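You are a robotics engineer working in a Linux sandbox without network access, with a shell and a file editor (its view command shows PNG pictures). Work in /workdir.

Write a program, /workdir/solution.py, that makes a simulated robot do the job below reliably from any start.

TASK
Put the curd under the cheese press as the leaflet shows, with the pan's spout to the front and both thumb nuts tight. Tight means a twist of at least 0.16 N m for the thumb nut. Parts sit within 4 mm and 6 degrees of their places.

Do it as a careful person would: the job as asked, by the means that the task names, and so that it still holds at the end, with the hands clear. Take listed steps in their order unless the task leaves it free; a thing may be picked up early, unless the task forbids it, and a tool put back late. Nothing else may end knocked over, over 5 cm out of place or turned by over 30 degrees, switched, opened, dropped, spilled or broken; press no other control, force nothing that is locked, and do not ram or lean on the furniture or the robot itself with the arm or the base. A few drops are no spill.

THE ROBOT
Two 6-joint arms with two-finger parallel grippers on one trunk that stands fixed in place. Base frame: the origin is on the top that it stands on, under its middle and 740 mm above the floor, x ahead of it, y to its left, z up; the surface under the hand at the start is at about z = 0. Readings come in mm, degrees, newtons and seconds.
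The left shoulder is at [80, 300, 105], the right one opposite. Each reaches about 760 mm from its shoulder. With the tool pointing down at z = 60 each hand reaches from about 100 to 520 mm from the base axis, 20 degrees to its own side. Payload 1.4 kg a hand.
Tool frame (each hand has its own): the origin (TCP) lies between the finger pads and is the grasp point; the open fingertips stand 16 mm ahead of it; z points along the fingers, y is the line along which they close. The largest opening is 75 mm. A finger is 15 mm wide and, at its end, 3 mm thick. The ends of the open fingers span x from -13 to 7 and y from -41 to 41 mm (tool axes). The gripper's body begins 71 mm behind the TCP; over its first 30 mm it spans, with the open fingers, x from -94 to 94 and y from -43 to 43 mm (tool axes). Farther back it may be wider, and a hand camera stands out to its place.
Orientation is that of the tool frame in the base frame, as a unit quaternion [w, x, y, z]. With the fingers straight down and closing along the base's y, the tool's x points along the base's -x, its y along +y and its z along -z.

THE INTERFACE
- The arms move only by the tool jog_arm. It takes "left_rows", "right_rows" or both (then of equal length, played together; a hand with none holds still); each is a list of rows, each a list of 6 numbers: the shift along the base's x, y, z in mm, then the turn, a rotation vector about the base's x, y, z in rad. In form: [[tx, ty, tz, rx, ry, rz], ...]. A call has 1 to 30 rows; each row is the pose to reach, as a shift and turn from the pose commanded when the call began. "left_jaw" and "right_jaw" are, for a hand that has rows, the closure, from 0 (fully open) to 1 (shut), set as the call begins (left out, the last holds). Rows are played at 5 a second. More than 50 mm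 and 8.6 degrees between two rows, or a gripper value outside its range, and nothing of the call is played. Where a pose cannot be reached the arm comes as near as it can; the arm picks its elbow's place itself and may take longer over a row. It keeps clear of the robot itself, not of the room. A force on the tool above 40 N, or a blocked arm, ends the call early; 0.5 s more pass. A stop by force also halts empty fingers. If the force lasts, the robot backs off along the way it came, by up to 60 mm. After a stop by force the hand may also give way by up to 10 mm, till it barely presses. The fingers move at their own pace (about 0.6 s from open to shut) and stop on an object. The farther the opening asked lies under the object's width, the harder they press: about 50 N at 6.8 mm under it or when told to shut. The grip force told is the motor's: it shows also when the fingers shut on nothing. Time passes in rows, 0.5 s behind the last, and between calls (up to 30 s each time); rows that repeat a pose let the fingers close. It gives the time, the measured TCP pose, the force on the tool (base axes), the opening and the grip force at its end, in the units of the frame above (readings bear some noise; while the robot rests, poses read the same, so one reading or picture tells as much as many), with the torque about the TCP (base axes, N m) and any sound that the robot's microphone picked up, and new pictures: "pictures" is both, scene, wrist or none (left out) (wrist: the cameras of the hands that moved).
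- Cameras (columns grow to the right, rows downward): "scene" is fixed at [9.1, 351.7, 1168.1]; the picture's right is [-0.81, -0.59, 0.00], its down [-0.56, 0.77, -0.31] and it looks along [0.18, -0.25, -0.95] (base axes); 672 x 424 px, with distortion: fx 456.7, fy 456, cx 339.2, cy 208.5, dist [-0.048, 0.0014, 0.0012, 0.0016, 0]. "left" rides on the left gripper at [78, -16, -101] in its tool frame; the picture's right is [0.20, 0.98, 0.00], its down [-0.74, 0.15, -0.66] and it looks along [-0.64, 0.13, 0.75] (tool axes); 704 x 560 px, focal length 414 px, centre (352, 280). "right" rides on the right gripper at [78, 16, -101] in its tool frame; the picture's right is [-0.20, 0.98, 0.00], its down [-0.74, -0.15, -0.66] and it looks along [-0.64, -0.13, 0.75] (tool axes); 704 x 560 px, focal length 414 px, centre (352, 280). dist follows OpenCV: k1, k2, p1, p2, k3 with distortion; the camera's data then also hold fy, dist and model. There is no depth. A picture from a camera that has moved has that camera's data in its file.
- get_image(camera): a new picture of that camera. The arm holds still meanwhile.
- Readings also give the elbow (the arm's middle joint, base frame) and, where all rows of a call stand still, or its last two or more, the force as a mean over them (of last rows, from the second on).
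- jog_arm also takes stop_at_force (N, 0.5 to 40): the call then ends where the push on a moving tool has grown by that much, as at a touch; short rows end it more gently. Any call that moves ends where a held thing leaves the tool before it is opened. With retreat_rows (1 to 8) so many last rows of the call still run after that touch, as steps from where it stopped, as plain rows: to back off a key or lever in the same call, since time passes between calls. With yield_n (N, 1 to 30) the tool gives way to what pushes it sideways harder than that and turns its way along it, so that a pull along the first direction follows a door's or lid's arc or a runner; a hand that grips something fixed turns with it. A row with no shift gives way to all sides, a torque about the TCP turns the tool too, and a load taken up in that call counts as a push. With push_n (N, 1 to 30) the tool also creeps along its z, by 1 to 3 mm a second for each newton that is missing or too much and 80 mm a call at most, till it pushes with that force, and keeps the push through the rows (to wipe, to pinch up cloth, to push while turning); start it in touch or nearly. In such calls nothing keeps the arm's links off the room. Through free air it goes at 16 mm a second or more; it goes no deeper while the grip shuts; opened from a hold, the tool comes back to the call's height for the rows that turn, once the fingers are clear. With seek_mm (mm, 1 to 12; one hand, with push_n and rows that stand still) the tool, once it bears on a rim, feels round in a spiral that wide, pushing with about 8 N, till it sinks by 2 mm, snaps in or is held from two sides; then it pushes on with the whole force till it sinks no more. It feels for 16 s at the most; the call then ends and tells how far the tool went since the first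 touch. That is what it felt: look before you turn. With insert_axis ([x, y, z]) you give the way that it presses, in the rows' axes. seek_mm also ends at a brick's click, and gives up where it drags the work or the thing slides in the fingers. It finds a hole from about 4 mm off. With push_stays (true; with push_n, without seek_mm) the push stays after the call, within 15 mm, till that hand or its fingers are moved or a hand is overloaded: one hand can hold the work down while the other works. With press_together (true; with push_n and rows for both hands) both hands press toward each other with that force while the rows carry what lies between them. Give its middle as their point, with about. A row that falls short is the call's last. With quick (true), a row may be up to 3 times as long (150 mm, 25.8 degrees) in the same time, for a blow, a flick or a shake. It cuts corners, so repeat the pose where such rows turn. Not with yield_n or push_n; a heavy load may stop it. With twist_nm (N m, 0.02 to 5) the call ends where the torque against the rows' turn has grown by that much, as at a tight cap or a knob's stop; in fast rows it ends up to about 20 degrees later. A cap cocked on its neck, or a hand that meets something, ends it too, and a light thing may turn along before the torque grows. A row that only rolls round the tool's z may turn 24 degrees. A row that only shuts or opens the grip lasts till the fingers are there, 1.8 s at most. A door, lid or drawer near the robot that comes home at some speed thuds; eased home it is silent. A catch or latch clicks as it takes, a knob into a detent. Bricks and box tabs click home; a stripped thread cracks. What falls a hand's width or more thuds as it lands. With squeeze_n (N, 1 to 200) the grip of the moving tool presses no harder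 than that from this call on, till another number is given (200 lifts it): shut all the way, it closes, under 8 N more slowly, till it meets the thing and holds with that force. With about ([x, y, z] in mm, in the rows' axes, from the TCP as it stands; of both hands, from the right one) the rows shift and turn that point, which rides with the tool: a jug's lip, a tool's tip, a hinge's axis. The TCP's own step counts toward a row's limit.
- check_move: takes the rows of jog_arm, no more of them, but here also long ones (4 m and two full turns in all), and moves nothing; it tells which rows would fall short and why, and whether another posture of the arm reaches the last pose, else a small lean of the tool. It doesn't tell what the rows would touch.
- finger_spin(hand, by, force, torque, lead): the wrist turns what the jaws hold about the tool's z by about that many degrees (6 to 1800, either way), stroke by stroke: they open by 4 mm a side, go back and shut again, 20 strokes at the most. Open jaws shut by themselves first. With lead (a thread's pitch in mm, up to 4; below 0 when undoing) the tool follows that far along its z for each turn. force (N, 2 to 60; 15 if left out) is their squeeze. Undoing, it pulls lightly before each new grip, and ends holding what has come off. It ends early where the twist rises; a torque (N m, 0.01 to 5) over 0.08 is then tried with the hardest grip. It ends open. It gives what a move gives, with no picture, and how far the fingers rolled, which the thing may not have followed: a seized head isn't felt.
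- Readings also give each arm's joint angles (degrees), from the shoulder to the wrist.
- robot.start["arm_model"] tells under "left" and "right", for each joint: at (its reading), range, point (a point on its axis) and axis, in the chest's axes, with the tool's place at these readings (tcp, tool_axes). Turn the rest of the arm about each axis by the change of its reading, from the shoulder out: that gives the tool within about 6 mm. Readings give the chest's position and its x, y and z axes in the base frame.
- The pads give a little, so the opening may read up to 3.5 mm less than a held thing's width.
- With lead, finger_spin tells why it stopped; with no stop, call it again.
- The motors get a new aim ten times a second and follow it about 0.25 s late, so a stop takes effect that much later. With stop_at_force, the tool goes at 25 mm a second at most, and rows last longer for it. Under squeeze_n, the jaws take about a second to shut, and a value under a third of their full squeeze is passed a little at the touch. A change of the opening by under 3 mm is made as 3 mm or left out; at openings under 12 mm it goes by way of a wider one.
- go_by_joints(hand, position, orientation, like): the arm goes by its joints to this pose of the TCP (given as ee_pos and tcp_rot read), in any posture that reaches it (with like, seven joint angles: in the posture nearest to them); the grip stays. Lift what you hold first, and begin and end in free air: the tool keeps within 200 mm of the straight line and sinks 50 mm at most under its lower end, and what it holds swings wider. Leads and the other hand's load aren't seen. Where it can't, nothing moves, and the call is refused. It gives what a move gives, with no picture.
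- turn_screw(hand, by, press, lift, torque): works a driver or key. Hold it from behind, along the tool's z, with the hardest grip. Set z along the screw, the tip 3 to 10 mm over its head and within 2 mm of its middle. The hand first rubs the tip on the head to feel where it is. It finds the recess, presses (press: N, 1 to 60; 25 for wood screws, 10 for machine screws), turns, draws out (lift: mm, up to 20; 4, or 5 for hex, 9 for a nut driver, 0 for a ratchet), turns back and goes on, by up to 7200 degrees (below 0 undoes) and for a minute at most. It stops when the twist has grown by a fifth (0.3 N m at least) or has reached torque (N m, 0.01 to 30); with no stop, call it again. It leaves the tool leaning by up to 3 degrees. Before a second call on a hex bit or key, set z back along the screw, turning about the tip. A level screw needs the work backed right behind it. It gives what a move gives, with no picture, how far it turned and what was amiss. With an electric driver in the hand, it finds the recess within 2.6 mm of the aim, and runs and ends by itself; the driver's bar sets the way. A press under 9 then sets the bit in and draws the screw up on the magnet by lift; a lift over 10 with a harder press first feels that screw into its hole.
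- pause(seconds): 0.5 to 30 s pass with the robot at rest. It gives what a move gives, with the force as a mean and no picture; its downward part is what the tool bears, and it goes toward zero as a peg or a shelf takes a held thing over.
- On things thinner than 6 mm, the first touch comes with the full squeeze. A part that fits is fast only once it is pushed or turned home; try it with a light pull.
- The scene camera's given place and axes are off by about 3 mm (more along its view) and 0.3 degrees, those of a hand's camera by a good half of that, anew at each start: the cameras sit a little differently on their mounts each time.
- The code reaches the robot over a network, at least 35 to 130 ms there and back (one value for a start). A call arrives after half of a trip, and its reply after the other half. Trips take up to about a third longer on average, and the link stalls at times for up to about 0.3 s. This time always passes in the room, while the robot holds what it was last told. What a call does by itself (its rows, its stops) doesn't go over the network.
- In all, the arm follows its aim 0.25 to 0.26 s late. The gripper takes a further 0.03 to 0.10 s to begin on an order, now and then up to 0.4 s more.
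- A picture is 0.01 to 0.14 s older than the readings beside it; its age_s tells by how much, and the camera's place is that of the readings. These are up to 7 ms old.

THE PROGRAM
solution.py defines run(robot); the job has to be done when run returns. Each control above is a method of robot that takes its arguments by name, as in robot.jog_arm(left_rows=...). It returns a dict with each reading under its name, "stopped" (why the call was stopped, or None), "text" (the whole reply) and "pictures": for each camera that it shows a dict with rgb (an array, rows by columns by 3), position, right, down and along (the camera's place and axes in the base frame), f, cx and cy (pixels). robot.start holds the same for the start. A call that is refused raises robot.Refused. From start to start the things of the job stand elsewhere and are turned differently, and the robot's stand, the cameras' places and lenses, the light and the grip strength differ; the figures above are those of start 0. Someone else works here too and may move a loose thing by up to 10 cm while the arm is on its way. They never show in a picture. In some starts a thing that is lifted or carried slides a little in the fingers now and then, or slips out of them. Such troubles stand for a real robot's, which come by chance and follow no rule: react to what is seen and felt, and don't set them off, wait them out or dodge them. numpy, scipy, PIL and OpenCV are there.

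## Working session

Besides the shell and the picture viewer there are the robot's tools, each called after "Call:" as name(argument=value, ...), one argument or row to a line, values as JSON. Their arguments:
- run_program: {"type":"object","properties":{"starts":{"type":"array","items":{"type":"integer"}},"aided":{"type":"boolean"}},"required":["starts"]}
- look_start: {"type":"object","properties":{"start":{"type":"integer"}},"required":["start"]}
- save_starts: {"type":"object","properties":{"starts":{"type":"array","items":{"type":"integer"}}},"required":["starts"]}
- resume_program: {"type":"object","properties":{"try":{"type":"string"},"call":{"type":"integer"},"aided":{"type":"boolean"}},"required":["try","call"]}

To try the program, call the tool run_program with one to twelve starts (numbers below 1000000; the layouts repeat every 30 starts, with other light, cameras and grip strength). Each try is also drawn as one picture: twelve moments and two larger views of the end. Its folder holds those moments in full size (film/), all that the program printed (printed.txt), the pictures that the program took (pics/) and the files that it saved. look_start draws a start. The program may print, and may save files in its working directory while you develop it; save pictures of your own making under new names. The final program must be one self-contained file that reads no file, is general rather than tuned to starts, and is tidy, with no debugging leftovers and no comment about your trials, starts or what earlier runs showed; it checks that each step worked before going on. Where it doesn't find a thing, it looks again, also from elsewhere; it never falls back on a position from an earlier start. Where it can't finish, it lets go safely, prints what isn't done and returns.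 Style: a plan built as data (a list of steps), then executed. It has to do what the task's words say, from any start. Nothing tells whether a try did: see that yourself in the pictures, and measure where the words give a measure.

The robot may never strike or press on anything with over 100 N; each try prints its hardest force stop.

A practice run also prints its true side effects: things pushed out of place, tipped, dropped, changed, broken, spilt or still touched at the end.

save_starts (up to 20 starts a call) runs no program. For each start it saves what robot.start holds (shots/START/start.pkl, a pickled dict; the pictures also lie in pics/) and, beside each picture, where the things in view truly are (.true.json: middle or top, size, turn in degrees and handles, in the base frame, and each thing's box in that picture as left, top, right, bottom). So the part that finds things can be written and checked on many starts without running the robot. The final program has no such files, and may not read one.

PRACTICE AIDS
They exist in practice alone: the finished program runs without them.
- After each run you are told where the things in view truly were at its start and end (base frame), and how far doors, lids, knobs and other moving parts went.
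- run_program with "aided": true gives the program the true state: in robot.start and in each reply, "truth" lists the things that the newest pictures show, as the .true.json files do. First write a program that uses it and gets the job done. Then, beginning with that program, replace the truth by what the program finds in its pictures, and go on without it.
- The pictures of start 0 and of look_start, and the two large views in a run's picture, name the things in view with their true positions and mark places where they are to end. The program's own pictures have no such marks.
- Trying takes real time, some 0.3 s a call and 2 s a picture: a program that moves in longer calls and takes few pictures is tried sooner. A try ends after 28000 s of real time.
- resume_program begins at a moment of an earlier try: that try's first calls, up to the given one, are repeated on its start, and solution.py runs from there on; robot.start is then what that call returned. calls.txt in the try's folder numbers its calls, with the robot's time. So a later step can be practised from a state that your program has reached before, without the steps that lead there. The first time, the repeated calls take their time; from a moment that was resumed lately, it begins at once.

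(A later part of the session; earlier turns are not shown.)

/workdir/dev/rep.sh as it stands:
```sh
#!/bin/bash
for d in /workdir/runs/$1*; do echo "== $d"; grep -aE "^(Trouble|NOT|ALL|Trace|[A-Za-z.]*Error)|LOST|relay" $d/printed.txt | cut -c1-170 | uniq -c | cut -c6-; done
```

```bash
cd /workdir/dev; sed -i 's/|LOST|relay|twists"/|LOST|relay"/; s/cut -c1-170;/cut -c1-170 | uniq -c | cut -c6-;/; s/grep -a "^STEP" $d\/printed.txt | tail -1; //' rep.sh; ./rep.sh 032
```

```text
== /workdir/runs/032_start37
 1    relay -5.0 0.26 [359.47 278.45   0.     1.35]
 1 Trouble while trying to slide the cross bar down the rods: the bar is not where it was.
 1 ALL DONE 1331 612 99
== /workdir/runs/032_start38
 1 Trouble while trying to set the pan on the base, its spout to the front: the pan is not where it was.
 1    relay -5.0 -0.25 [ 172.44 -215.69    0.      0.94]
 1 ALL DONE 1358 721 108
== /workdir/runs/032_start39
 6 Trouble while trying to slide the cross bar down the rods: there is no way to grip the bar.
 1 NOT DONE slide the cross bar down the rods
== /workdir/runs/032_start40
 1 Trouble while trying to put the right spring on: the spring does not sit in its place.
 6 Trouble while trying to put the left spring on: the spring was not found.
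 1 NOT DONE put the left spring on
== /workdir/runs/032_start41
 1    relay 0.06 0.8 [305.28 231.74   0.     1.95]
 3 Trouble while trying to put the left spring on: the spring was not found.
 3 Trouble while trying to start the left thumb nut: the right hand does not get down to the nut.
 1    relay -0.02 0.32 [204.36 225.46   0.    -0.64]
 1 ALL DONE 2087 903 133
== /workdir/runs/032_start43
 1    relay -5.0 0.73 [258.95 180.24   0.    -1.07]
 1    LOST [ 274.56 -354.04   37.06   -0.  ] time: 250.9 168
 1 Trouble while trying to stand the mould with the curd in the pan: the mould has slipped out of the fingers.
 1    relay -5.0 0.15 [ 182.88 -418.67    0.     -0.33]
 1 Trouble while trying to put the left spring on: the right hand does not get down to the spring.
 1    relay -5.0 0.16 [ 200.29 -424.5     0.     -0.42]
 1 Trouble while trying to put the left spring on: the right hand does not get down to the spring.
 1    relay -5.0 0.16 [ 176.99 -375.43    0.      0.61]
 1 Trouble while trying to put the left spring on: the right hand does not get down to the spring.
 1    relay -5.0 0.16 [ 184.61 -420.53    0.     -0.39]
 1 Trouble while trying to put the left spring on: the right hand does not get down to the spring.
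 1    relay -5.0 0.16 [ 179.16 -426.96    0.      1.82]
 1 Trouble while trying to put the left spring on: the right hand does not get down to the spring.
 1    relay -5.0 0.15 [ 176.29 -430.96    0.      2.12]
 1 Trouble while trying to put the left spring on: the right hand does not get down to the spring.
 1 NOT DONE put the left spring on
```

```bash
cd /workdir/dev; ls; wc -l src/*; ls ../runs | tail -20; cat rep.sh; cat build.py
```

```text
Ms.pkl
Ms2.pkl
base.py
build.py
ed.py
hard.pkl
kin.py
lib.py
m0.png
m1.png
m2.png
m3.png
m4.png
mont.py
plan.sh
press.pkl
press30.pkl
rep.sh
shape.py
sight.pkl
sight0.pkl
src
src_c3
survey.py
t1.py
t10.py
t11.py
t12.py
t13.py
t14.py
t15.py
t16.py
t17.py
t18.py
t19.py
t2.py
t20.py
t21.py
t22.py
t23.py
t24.py
t25.py
t26.py
t27.py
t28.py
t29.py
t3.py
t30.py
t31.py
t32.py
t33.py
t34.py
t35.py
t36.py
t37.py
t38.py
t39.py
t4.py
t40.py
t41.py
t42.py
t43.py
t44.py
t45.py
t46.py
t47.py
t48.py
t49.py
t5.py
t50.py
t51.py
t52.py
t53.py
t54.py
t55.py
t6.py
t7.py
t8.py
t9.py
v.png
v2.png
vis0.py
vis1.py
x_exp.py
x_log.py
x_photo.py
x_run.py
x_survey.py
  237 src/a_geom.py
  119 src/b_parts.py
  176 src/c_arm.py
  234 src/d_vision.py
  168 src/e_find.py
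  194 src/f_cell.py
  131 src/g_watch.py
  240 src/h_work.py
  337 src/i_build.py
 1836 total
026_start32
026_start33
026_start35
027_start34
027_start36
027_start37
027_start38
027_start40
027_start42
028_start40
029_start37
029_start40
030_start40
031_start43
032_start37
032_start38
032_start39
032_start40
032_start41
032_start43
#!/bin/bash
for d in /workdir/runs/$1*; do echo "== $d"; grep -aE "^(Trouble|NOT|ALL|Trace|[A-Za-z.]*Error)|LOST|relay" $d/printed.txt | cut -c1-170 | uniq -c | cut -c6-; done
"""build.py [extra files...] [checkpoint.pkl]: concatenate src + extras into solution.py"""
import glob,sys,os
ck=[a for a in sys.argv[1:] if a.endswith('.pkl')]; ex=[a for a in sys.argv[1:] if a.endswith('.py')]
parts=[open(f).read() for f in sorted(glob.glob('/workdir/dev/src/*.py'))+ex]
if ex: parts.append(f'\nRESUME={os.path.abspath(ck[0]) if ck else None!r}\n')
open('/workdir/solution.py','w').write(''.join(parts).rstrip()+'\n')
```

```bash
cd /workdir/dev; cat src/a_geom.py src/b_parts.py src/c_arm.py
```

```text
"""Assemble the cheese press: pan, mould, follower, cross bar, two springs, two thumb nuts.

The parts are found in the scene picture and measured by fitting their outlines to the hand
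cameras' pictures. The press is fixed, so it also serves to calibrate both arms.
Lengths are in mm and angles in radians; poses are 4 x 4 matrices.
"""
import re
from collections import namedtuple
from functools import cache, cached_property

import cv2
import numpy as np
from numpy.linalg import inv, norm
from scipy.ndimage import map_coordinates
from scipy.optimize import least_squares
from scipy.sparse.csgraph import dijkstra
from scipy.spatial.transform import Rotation

DEG = np.pi / 180
RNG = np.random.default_rng(0)


class Trouble(Exception):
    """An action did not work out; the step it belongs to may be tried again."""


# ---------------------------------------------------------------- geometry

def unit(v):
    return v / np.maximum(norm(v, axis=-1, keepdims=True), 1e-9)


def wrap(angle):
    return (angle + np.pi) % (2 * np.pi) - np.pi


def turn(axis, angle):
    """Poses that turn about the x (0), y (1) or z (2) axis."""
    T = np.tile(np.eye(4), np.shape(angle) + (1, 1))
    i, j = (axis + 1) % 3, (axis + 2) % 3
    T[..., i, i] = T[..., j, j] = np.cos(angle)
    T[..., j, i] = np.sin(angle)
    T[..., i, j] = -np.sin(angle)
    return T


def shift(x=0.0, y=0.0, z=0.0):
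    p = np.stack(np.broadcast_arrays(x, y, z), -1)
    T = np.tile(np.eye(4), p.shape[:-1] + (1, 1))
    T[..., :3, 3] = p
    return T


def upright(state):
    """Poses of (x, y, z, yaw)."""
    x, y, z, yaw = np.moveaxis(np.asarray(state, float), -1, 0)
    return shift(x, y, z) @ turn(2, yaw)


def state_of(T):
    return np.r_[T[:3, 3], np.arctan2(T[1, 0] - T[0, 1], T[0, 0] + T[1, 1])]


def twist(x):
    """Poses of (shift, rotation vector)."""
    x = np.asarray(x, float)
    T = shift(*np.moveaxis(x[..., :3], -1, 0))
    R = Rotation.from_rotvec(x[..., 3:].reshape(-1, 3)).as_matrix()
    T[..., :3, :3] = R.reshape(x.shape[:-1] + (3, 3))
    return T


def untwist(T):
    r = Rotation.from_matrix(T[..., :3, :3].reshape(-1, 3, 3)).as_rotvec()
    return np.concatenate([T[..., :3, 3], r.reshape(T.shape[:-2] + (3,))], -1)


def carry_over(T):
    """The matrix that turns small motions of the frame T into those of the frame it is given in."""
    return untwist(T @ twist(1e-5 * np.eye(6)) @ inv(T)).T / 1e-5


def step_between(A, B):
    """Shift and turn from pose A to pose B, in the base's axes."""
    step = untwist(B @ inv(A))
    step[..., :3] = B[..., :3, 3] - A[..., :3, 3]
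    return step


def stepped(T, step):
    S = twist(step)
    out = S @ T
    out[..., :3, 3] = T[..., :3, 3] + S[..., :3, 3]
    return out


def moved(T, points):
    return points @ np.swapaxes(T[..., :3, :3], -1, -2) + T[..., None, :3, 3]


def lean_of(T):
    return np.arccos(np.clip(T[2, 2], -1, 1))


def spread(mm, degrees):
    """Covariance of a pose from its standard deviations."""
    return np.diag(np.r_[np.broadcast_to(mm, 3), np.broadcast_to(degrees, 3) * DEG] ** 2)


def spaced(length, step, least=1):
    n = max(least, int(length / step))
    return (np.arange(n) + 0.5) / n


def ball_hits(balls, eye, points):
    """Which of the points lie behind one of the balls (x, y, z, radius)."""
    rays = points - eye
    length = norm(rays, axis=1)[:, None]
    centres = balls[:, :3] - eye
    along = rays @ centres.T / length
    miss = (centres ** 2).sum(1) - along ** 2
    return ((miss < balls[:, 3] ** 2) & (along > -balls[:, 3]) & (along < length)).any(1)


class Box:
    """A block with rounded edges; `axes` names the edge directions that show in pictures."""

    def __init__(self, x, y, z, bevel=0.0, frame=np.eye(4), axes=(0, 1, 2)):
        span = np.sort(np.array([x, y, z], float), axis=1)
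        self.frame = frame @ shift(*span.mean(1))
        self.back = inv(self.frame)
        self.half = (span[:, 1] - span[:, 0]) / 2
        self.bevel, self.axes = bevel, axes

    def outline(self, eye, step):
        eye, I = moved(self.back, eye[None])[0], np.eye(3)
        for a in self.axes:
            b, c = (a + 1) % 3, (a + 2) % 3
            along = (2 * spaced(2 * self.half[a], step) - 1)[:, None] * I[a] * self.half[a]
            for u, v in ((I[b], I[c]), (I[b], -I[c]), (-I[b], I[c]), (-I[b], -I[c])):
                facing = int(eye @ u > self.half[b]) + int(eye @ v > self.half[c])
                if not facing:
                    continue
                core = (u + v) * (self.half - self.bevel)
                out = unit(u + v)
                if facing == 1:
                    side = unit(np.cross(I[a], eye - core))
                    out = side * np.sign(side @ out)
                points = moved(self.frame, along + core + out * self.bevel)
                yield points, np.tile(self.frame[:3, a], (len(points), 1))

    def hides(self, eye, points, end):
        start = moved(self.back, eye[None])
        rays = moved(self.back, points) - start + 1e-9
        half = self.half - 0.35 - 0.6 * self.bevel
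        a, b = (-half - start) / rays, (half - start) / rays
        return np.minimum(a, b).max(1).clip(0) < np.minimum(np.maximum(a, b).min(1), end)

    def distance(self, points):
        d = abs(moved(self.back, points)) - self.half
        return norm(d.clip(0), axis=-1) + d.max(-1).clip(None, 0)

    def fill(self, step):
        axes = [np.linspace(-h, h, int(2 * h / step) + 2) for h in self.half]
        return moved(self.frame, np.stack(np.meshgrid(*axes), -1).reshape(-1, 3))


class Cylinder:
    """An upright cylinder or tube; of no height, it is a ring drawn on a face."""

    def __init__(self, radius, z, at=(0, 0), bore=0.0, bevel=0.0, rims=(0, 1), sides=True, creases=True):
        self.radius, self.z, self.bore, self.bevel, self.creases = radius, z, bore, bevel, creases
        self.centre = np.array([*at, 0.0])
        self.flat = z[0] == z[1]
        self.rims, self.sides = ((1,), False) if self.flat else (rims, sides)

    def outline(self, eye, step):
        eye, up = eye - self.centre, np.array([0, 0, 1.0])
        a = 2 * np.pi * spaced(2 * np.pi * self.radius, step, 12)
        radial = np.c_[np.cos(a), np.sin(a), 0 * a]
        tangent = np.cross(up, radial)
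        for rim in self.rims:
            face = up * (2 * rim - 1)
            core = radial * (self.radius - self.bevel) + up * self.z[rim] - face * self.bevel
            wall, lid = ((eye - core) * radial).sum(1) > 0, (eye - core) @ face > 0
            out, side = unit(radial + face), unit(np.cross(tangent, eye - core))
            side *= np.sign((side * out).sum(1))[:, None]
            points = core + np.where((wall != lid)[:, None], side, out) * self.bevel
            shown = lid if self.flat else wall | lid if self.creases else wall != lid
            yield points[shown] + self.centre, tangent[shown]
            if self.bore and self.creases and lid.all():
                yield radial * self.bore + up * self.z[rim] + self.centre, tangent
        away = np.hypot(eye[0], eye[1])
        if self.sides and away > 1.5 * self.radius:
            height = self.z[1] - self.z[0]
            z = (self.z[0] + height * spaced(height, step))[:, None] * up
            for sign in (-1, 1):
                a = np.arctan2(eye[1], eye[0]) + sign * np.arccos(self.radius / away)
                foot = self.centre + self.radius * np.array([np.cos(a), np.sin(a), 0])
                yield foot + z, np.tile(up, (len(z), 1))

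    def hides(self, eye, points, end):
        if self.flat:
            return np.zeros(len(points), bool)
        start, rays = eye - self.centre, points - eye + 1e-9
        a, b = (rays[:, :2] ** 2).sum(1), rays[:, :2] @ start[:2]

        def crossing(radius):
            root = np.sqrt((b * b - a * (start[:2] @ start[:2] - radius ** 2)).clip(0))
            return (-b - root) / a, (-b + root) / a

        skin = 0.35 + 0.6 * self.bevel
        ends = (np.array([[self.z[0] + skin], [self.z[1] - skin]]) - start[2]) / rays[:, 2]
        enter, leave = crossing(self.radius - skin)
        enter = np.maximum(ends.min(0), enter).clip(0)
        leave = np.minimum(np.minimum(ends.max(0), leave), end)
        hit = enter < leave
        if self.bore:
            first, last = crossing(self.bore + 0.35)
            hit &= (enter < first) | (last < leave)
        return hit

    def distance(self, points):
        p = points - self.centre
        r = np.hypot(p[..., 0], p[..., 1])
        side = np.maximum(r - self.radius, self.bore - r) if self.bore else r - self.radius
        lid = np.maximum(self.z[0] - p[..., 2], p[..., 2] - self.z[1])
        return np.hypot(side.clip(0), lid.clip(0)) + np.maximum(side, lid).clip(None, 0)

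    def fill(self, step):
        a = 2 * np.pi * spaced(2 * np.pi * self.radius, step, 8)
        ring = np.c_[np.cos(a), np.sin(a), 0 * a] * self.radius
        levels = np.linspace(*self.z, int((self.z[1] - self.z[0]) / (2 * step)) + 2)
        foot = np.vstack([ring[::2] / 2, [0, 0, 0]]) + [0, 0, self.z[0]]
        return np.vstack([foot] + [ring + [0, 0, z] for z in levels]) + self.centre


# ---------------------------------------------------------------- the things
# Each has its origin under its middle. Assembled, all share the press's axes: the rods stand
# on the y axis and the front is toward -x.

ROD_Y, ROD_TOP, THREAD_FOOT = 95.0, 197.6, 169.6
DECK, BRACKETS, PAN_FLOOR, LUGS = 22.0, 6.0, 4.0, 6.0
CURD_TOP, MOULD_RIM, BOSS_TOP = 55.0, 82.0, 49.0
BAR_HEIGHT, SPRING_HEIGHT, NUT_HEIGHT = 20.0, 30.0, 14.0
SIGNS = (1, -1)


def press_solids():
    solids = [Box((-72, 72), (-125, 125), (0, DECK), 3.5)]
    for s in SIGNS:
        at = (0, s * ROD_Y)
        solids += [Cylinder(7, (DECK, DECK + 5), at, rims=(), sides=False),
                   Cylinder(3.95, (DECK + 6, THREAD_FOOT), at, rims=(1,)),
                   Cylinder(3.65, (THREAD_FOOT, ROD_TOP - 2), at, rims=()),
                   Cylinder(3.1, (ROD_TOP - 2, ROD_TOP), at, bevel=0.3, rims=(1,))]
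        for t in SIGNS:
            z = (DECK, DECK + BRACKETS)
            solids += [Cylinder(4.5, (DECK + 0.1,) * 2, (t * 56, s * 110)),
                       Box((t * 59, t * 67), (s * 47, s * 65), z, 0.7, axes=(0, 1)),
                       Box((t * 41, t * 67), (s * 65, s * 73), z, 0.7, axes=(0, 1))]
    return solids


def pan_solids():
    solids = [Box((-58, 58), (-64, 64), (0, PAN_FLOOR), axes=()),
              Box((-84, -58), (-12.8, 12.8), (0, PAN_FLOOR), 0.4, axes=(1,)),
              Box((55, 58), (-64, 64), (0, 19.8), 0.4, axes=(1, 2))]
    for s in SIGNS:
        solids += [Box((-58, 58), (s * 61, s * 64), (0, 19.8), 0.4, axes=(0,)),
                   Box((-58, -55), (s * 10.2, s * 64), (0, 19.8), 0.4, axes=(1, 2)),
                   Box((-84, -58), (s * 10.2, s * 12.8), (0, 11.3), 0.4, axes=(0,))]
    for k in range(6):
        lug = turn(2, (30 + 60 * k) * DEG)
        solids.append(Box((46.3, 49.4), (-7.6, 7.6), (PAN_FLOOR, PAN_FLOOR + LUGS), 0.4, lug, (0, 1)))
    return solids


def leaflet_solids():
    board = shift(-96, 0, 0) @ turn(1, 28 * DEG)
    return [Box((0, 3), (-210, 210), (0, 300), frame=board),
            Box((-90, 96), (-200, 200), (0, 4), axes=())]


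SOLIDS = {
    "press": press_solids(),
    "leaflet": leaflet_solids(),
    "pan": pan_solids(),
    "mould": [Cylinder(45.1, (0, MOULD_RIM), bore=42), Cylinder(41.9, (2, CURD_TOP), rims=(1,), sides=False)],
    "follower": [Cylinder(41, (0, 12.2)), Cylinder(21, (12.2, BOSS_TOP)), Cylinder(5, (BOSS_TOP, 60), rims=())],
    "bar": [Box((-15, 15), (-115, 115), (0, BAR_HEIGHT))]
           + [Cylinder(r, (BAR_HEIGHT,) * 2, (0, y)) for r, y in ((4.6, ROD_Y), (5.6, 0), (4.6, -ROD_Y))],
    "spring": [Cylinder(8.0, (0, SPRING_HEIGHT), bore=5.5, bevel=1.5, creases=False)],
    "nut": [Cylinder(14.9, (5, NUT_HEIGHT), bore=4.2, bevel=0.5), Cylinder(8.7, (0, 5), rims=(0,))],
}
ROUND = ("mould", "follower", "spring", "nut")
AWAY = shift(z=-1000)
FIELD_STEP, FIELD_MARGIN = 5.0, 60.0


@cache
def body_of(kind):
    """A hundred points spread over a kind of thing."""
    points = np.vstack([solid.fill(8) for solid in SOLIDS[kind]])
    chosen, gaps = [], norm(points, axis=1) + 1000
    for _ in range(100):
        chosen.append(points[gaps.argmax()])
        gaps = np.minimum(gaps, norm(points - chosen[-1], axis=1))
    return np.array(chosen)


@cache
def field_of(kind):
    """Distances to a kind of thing on a grid around it, and the grid's corners."""
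    low, high = body_of(kind).min(0) - FIELD_MARGIN, body_of(kind).max(0) + FIELD_MARGIN
    axes = [np.arange(a, b + FIELD_STEP, FIELD_STEP) for a, b in zip(low, high)]
    grid = np.stack(np.meshgrid(*axes, indexing="ij"), -1)
    return np.min([solid.distance(grid) for solid in SOLIDS[kind]], axis=0), low, high


class Thing:
    """A thing and where it is: in the base frame or, while `holder` has it, in that tool's.

    Once it is mounted on the press, `place` tells where.
    """

    def __init__(self, kind, pose):
        self.kind, self.pose, self.solids = kind, pose, SOLIDS[kind]
        self.holder = self.place = None
        self.body = body_of(kind)
        self.size = norm(self.body, axis=1).max()

    @property
    def world(self):
        return self.holder.tool @ self.pose if self.holder else self.pose

    def outline(self, eye, step):
        """Points and directions of the edges that face an eye, all in the thing's own frame."""
        pieces = [piece for s in self.solids for piece in s.outline(eye, step)]
        points, tangents = (np.vstack(column) for column in zip(*pieces))
        shown = ~self.hides(eye, points)
        return points[shown], tangents[shown]

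    def hides(self, eye, points):
        end = 1 - 1 / norm(points - eye, axis=1)
        return np.any([s.hides(eye, points, end) for s in self.solids], axis=0)

    def distance(self, points):
        field, low, high = field_of(self.kind)
        local = moved(inv(self.world), points.reshape(-1, 3))
        inside = local.clip(low, high)
        beyond = norm(local - inside, axis=1)
        d, near = np.full(len(local), FIELD_MARGIN), beyond < FIELD_MARGIN
        d[near] = map_coordinates(field, (inside[near] - low).T / FIELD_STEP, order=1, mode="nearest")
        return np.where(beyond > 0, np.hypot(d, beyond), d).reshape(points.shape[:-1])

# ---------------------------------------------------------------- the arms

SIDES = {"left": 1, "right": -1}
UPPER_ARM, FOREARM, FOREARM_BEND, WRIST = 264.0, 252.2, 13.77 * DEG, 74.0
WRIST_TO_TCP = shift(44, 0, 166.3)
JOINT_RANGE = np.array([[-148, 173], [-88, 118], [20, 175], [-88, 88], [2, 178], [-118, 118]]) * DEG
JOINT_REACH = np.array([400, 400, 350, 240, 170, 110])
JOINT_STIFFNESS = np.array([80, 80, 80, 20, 10, 10]) * 1000.0
MAX_OPENING = 75.0
LEFT_CAMERA = np.array([[0.2030, -0.7388, -0.6426, 77.7], [0.9792, 0.1529, 0.1334, -16.1],
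                        [-0.0003, -0.6564, 0.7544, -101.25], [0, 0, 0, 1]])
# A finger as rows of balls: height along the tool's z, thickness, places along its x.
FINGER_BALLS = [(14, 3.5, (-5, 0, 6)), (8, 5, (-10, -2, 6)), (0, 7, (-16, -5, 5)), (-10, 9, (-24, -10, 4)),
                (-22, 13, (-34, -16, 3)), (-36, 18, (-46, -22, 2)), (-56, 25, (-82, -54, -27, 0))]
TIP_BALLS = 24
HAND_BALLS = np.array([(x, y, -72, 16) for x in (-80, -54, -27, 0) for y in (-28, 0, 28)]
                      + [(-44, 0, z, 33) for z in (-105, -135, -165)]
                      + [(10, -3, -112, 9), (28, -6, -111, 9), (46, -10, -110, 9), (64, -13, -109, 9),
                         (87, -17, -108, 21)], float)
UPPER_ARM_BALLS = [(0, 0, z, 38) for z in (10, 50, 95, 140, 185, 225)]
FIXTURE_BALLS = np.array([(-3, 0, 15, 55)] + [(-3 - 0.4 * z, 0, z, 38) for z in range(60, 700, 40)]
                         + [(60, s * 300, z, 52) for s in SIGNS for z in (25, 70, 110)]
                         + [(x, s * y, 6, 15) for s in SIGNS for x in (39, 60, 81) for y in range(215, 390, 21)], float)
# What an arm's readings leave out: joint offsets (6), sag per N m (4), the camera's seat on its
# mount (6) and the shift and tilt of the arm's foot (5).
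ERROR_MEAN = np.r_[np.array([0, 0.25, 0, 0, 0, 0, 0.05, 0.11, 0.2, 0.6]) * DEG, np.zeros(9), 0.2 * DEG, -DEG]
ERROR_SPREAD = np.r_[np.array([0.6, 0.5, 0.7, 2.6, 1.8, 3, 0.03, 0.06, 0.12, 0.25]) * DEG,
                     np.full(3, 1.3), np.full(3, 0.2 * DEG), 15, 8, 5, 0.35 * DEG, 0.35 * DEG]
WORKING_POSTURE = np.array([15, 26, 75, 79, 90, 0]) * DEG


def tool_pointing(yaw, tilt):
    """Fingers down, then tilted away from the camera, toward the direction `yaw`."""
    return turn(2, yaw) @ turn(1, np.pi - tilt)


def hand_balls(side, opening):
    fingers = [(x, s * (opening + thick) / 2, z, thick / 2)
               for z, thick, row in FINGER_BALLS for x in row for s in SIGNS]
    return np.vstack([fingers, HAND_BALLS * [1, side, 1, 1]])


class Arm:
    """One arm's kinematics, its calibration and its last readings."""

    def __init__(self, hand):
        self.hand, self.side = hand, SIDES[hand]
        self.root = shift(60, 300 * self.side, 105)
        self.mount = np.diag([1, self.side, 1, 1]) @ LEFT_CAMERA @ np.diag([self.side, 1, 1, 1])
        self.error = ERROR_MEAN.copy()
        self.fix, self.trim = np.eye(4), np.zeros(6)
        self.load, self.bearing, self.held_at = None, 0.0, 0.0
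        self.way_out, self.spread_to, self.stalls = None, MAX_OPENING, []
        self.aim = self.reading = self.q = self.opening = self.force = self.torque = None

    def read(self, reply):
        w, *xyz = reply[self.hand + "_tcp_rot"]
        self.reading = twist(np.r_[reply[self.hand + "_ee_pos"], Rotation.from_quat([*xyz, w]).as_rotvec()])
        self.q = self.solve(self.reading)
        if np.isnan(self.q).any():
            self.q = np.delete(reply[self.hand + "_joint angles"], 2) * DEG
        self.opening = reply[self.hand + "_opening"]
        self.force = np.array(reply[self.hand + "_ft_force"])
        self.torque = np.array(reply[self.hand + "_wrist_torque"])

    def take(self, thing, weight):
        thing.holder, thing.pose = self, inv(self.tool) @ thing.pose
        self.load, self.bearing, self.held_at = thing, weight, self.opening

    def drop(self):
        thing, self.load = self.load, None
        thing.pose, thing.holder = thing.world, None
        return thing

    def chain(self, q):
        """Frames of the shoulder, elbow, forearm's end, wrist and tool."""
        q = np.moveaxis(np.asarray(q), -1, 0)
        shoulder = self.root @ turn(2, -self.side * q[0]) @ shift(20) @ turn(1, q[1])
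        elbow = shoulder @ shift(z=UPPER_ARM) @ turn(1, q[2] - FOREARM_BEND)
        end = elbow @ shift(z=FOREARM) @ turn(1, q[3] + FOREARM_BEND)
        wrist = end @ shift(z=WRIST)
        tool = wrist @ turn(0, -self.side * (q[4] - np.pi / 2)) @ turn(2, -self.side * q[5]) @ WRIST_TO_TCP
        return shoulder, elbow, end, wrist, tool

    def solve(self, T):
        """Joint angles of tool poses; NaN where out of reach."""
        w = (inv(self.root) @ T @ inv(WRIST_TO_TCP))[..., :3, 3]
        swing = np.arctan2(w[..., 1], w[..., 0])
        M = turn(2, -swing) @ T
        pitch = np.arctan2(M[..., 0, 2], M[..., 2, 2]) % (2 * np.pi)
        r = np.hypot(w[..., 0], w[..., 1]) - 20 - WRIST * np.sin(pitch)
        z = w[..., 2] - WRIST * np.cos(pitch)
        cosine = (r * r + z * z - UPPER_ARM ** 2 - FOREARM ** 2) / (2 * UPPER_ARM * FOREARM)
        bend = np.arccos(np.where(abs(cosine) < 0.995, cosine, np.nan))
        lift = np.arctan2(r, z) - np.arctan2(FOREARM * np.sin(bend), UPPER_ARM + FOREARM * np.cos(bend))
        return np.stack([-self.side * swing, lift, bend + FOREARM_BEND, pitch - lift - bend - FOREARM_BEND,
                         np.pi / 2 + self.side * np.arcsin(M[..., 1, 2].clip(-1, 1)),
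                         -self.side * np.arctan2(M[..., 1, 0], M[..., 1, 1])], -1)

    def slack(self, q, error):
        """True joint angles less the read ones."""
        frames = self.chain(q)
        joints = [f[..., :3, 3] for f in frames[:4]]
        hand = (frames[4] @ shift(-34, 0, -96))[..., :3, 3]
        weights = [((joints[0] + joints[1]) / 2, 14), ((joints[1] + joints[2]) / 2, 10), (joints[3], 6), (hand, 8)]
        axes = [frames[0][..., :3, 1]] * 3 + [-self.side * frames[3][..., :3, 0]]
        slack = np.zeros(np.shape(q)) + error[:6]
        for j, axis in enumerate(axes):
            lever = sum((p - joints[j]) * newtons / 1000 for p, newtons in weights[j:])
            slack[..., j + 1] += error[6 + j] * (lever[..., 0] * axis[..., 1] - lever[..., 1] * axis[..., 0])
        return slack

    def foot(self, error):
        return self.root @ twist(np.r_[error[16:19], self.side * error[19], error[20], 0]) @ inv(self.root)

    def model(self, q, error):
        return self.foot(error) @ self.chain(q + self.slack(q, error))[4]

    def lens(self, error):
        return self.mount @ twist(error[10:16])

    def tool_at(self, q):
        return self.model(q, self.error) @ self.fix

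    def joints_for(self, T):
        """The readings at which the tool truly has these poses."""
        q = self.solve(inv(self.foot(self.error)) @ T @ inv(self.fix))
        return q - self.slack(q - self.error[:6], self.error)

    @property
    def tool(self):
        return self.tool_at(self.q)

    def command(self, q):
        """The aim that brings the soft joints to these readings while they bear the load."""
        if self.load:
            probes = q[..., None, :] + 1e-5 * np.vstack([np.zeros(6), np.eye(6)])
            heights = (self.chain(probes)[4] @ self.load.pose)[..., 2, 3]
            q = q + self.bearing * (heights[..., 1:] - heights[..., :1]) / 1e-5 / JOINT_STIFFNESS
        return stepped(self.chain(q)[4], self.trim)

    @staticmethod
    def room(q):
        """How far the joints are from their ends."""
        return np.nan_to_num(np.minimum(q - JOINT_RANGE[:, 0], JOINT_RANGE[:, 1] - q).min(-1), nan=-1.0)

    def balls(self, q, opening):
        """Balls (x, y, z, radius) that cover the hand, the forearm and the upper arm."""
        shoulder, elbow, end, wrist, tool = self.chain(q + self.slack(q, self.error))
        covers = [(tool @ self.fix, hand_balls(self.side, opening)),
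                  (wrist, [(-62, 0, 0, 40), (0, 0, -WRIST, 44)]),
                  (elbow, [(-58 + 0.23 * z, 0, z, 38) for z in (20, 65, 110, 155, 200)] + [(0, 0, 0, 48)]),
                  (shoulder, UPPER_ARM_BALLS)]
        return [moved_balls(self.foot(self.error) @ frame, local) for frame, local in covers]

    def cover(self):
        return np.vstack(self.balls(self.q, self.opening))


def joint_distance(a, b):
    return norm((a - b) * JOINT_REACH, axis=-1)


def moved_balls(T, balls):
    balls = np.array(balls, float)
    centres = moved(T, balls[:, :3])
    return np.concatenate([centres, np.broadcast_to(balls[:, 3:], centres[..., :1].shape)], -1)


def ball_gap(a, b):
    """The least gap between two sets of balls."""
    b = np.swapaxes(b, -1, -2)
    squares = (a[..., :3] ** 2).sum(-1, keepdims=True) + (b[..., :3, :] ** 2).sum(-2, keepdims=True)
    return (np.sqrt(abs(squares - 2 * a[..., :3] @ b[..., :3, :])) - a[..., 3:] - b[..., 3:, :]).min((-1, -2))
```

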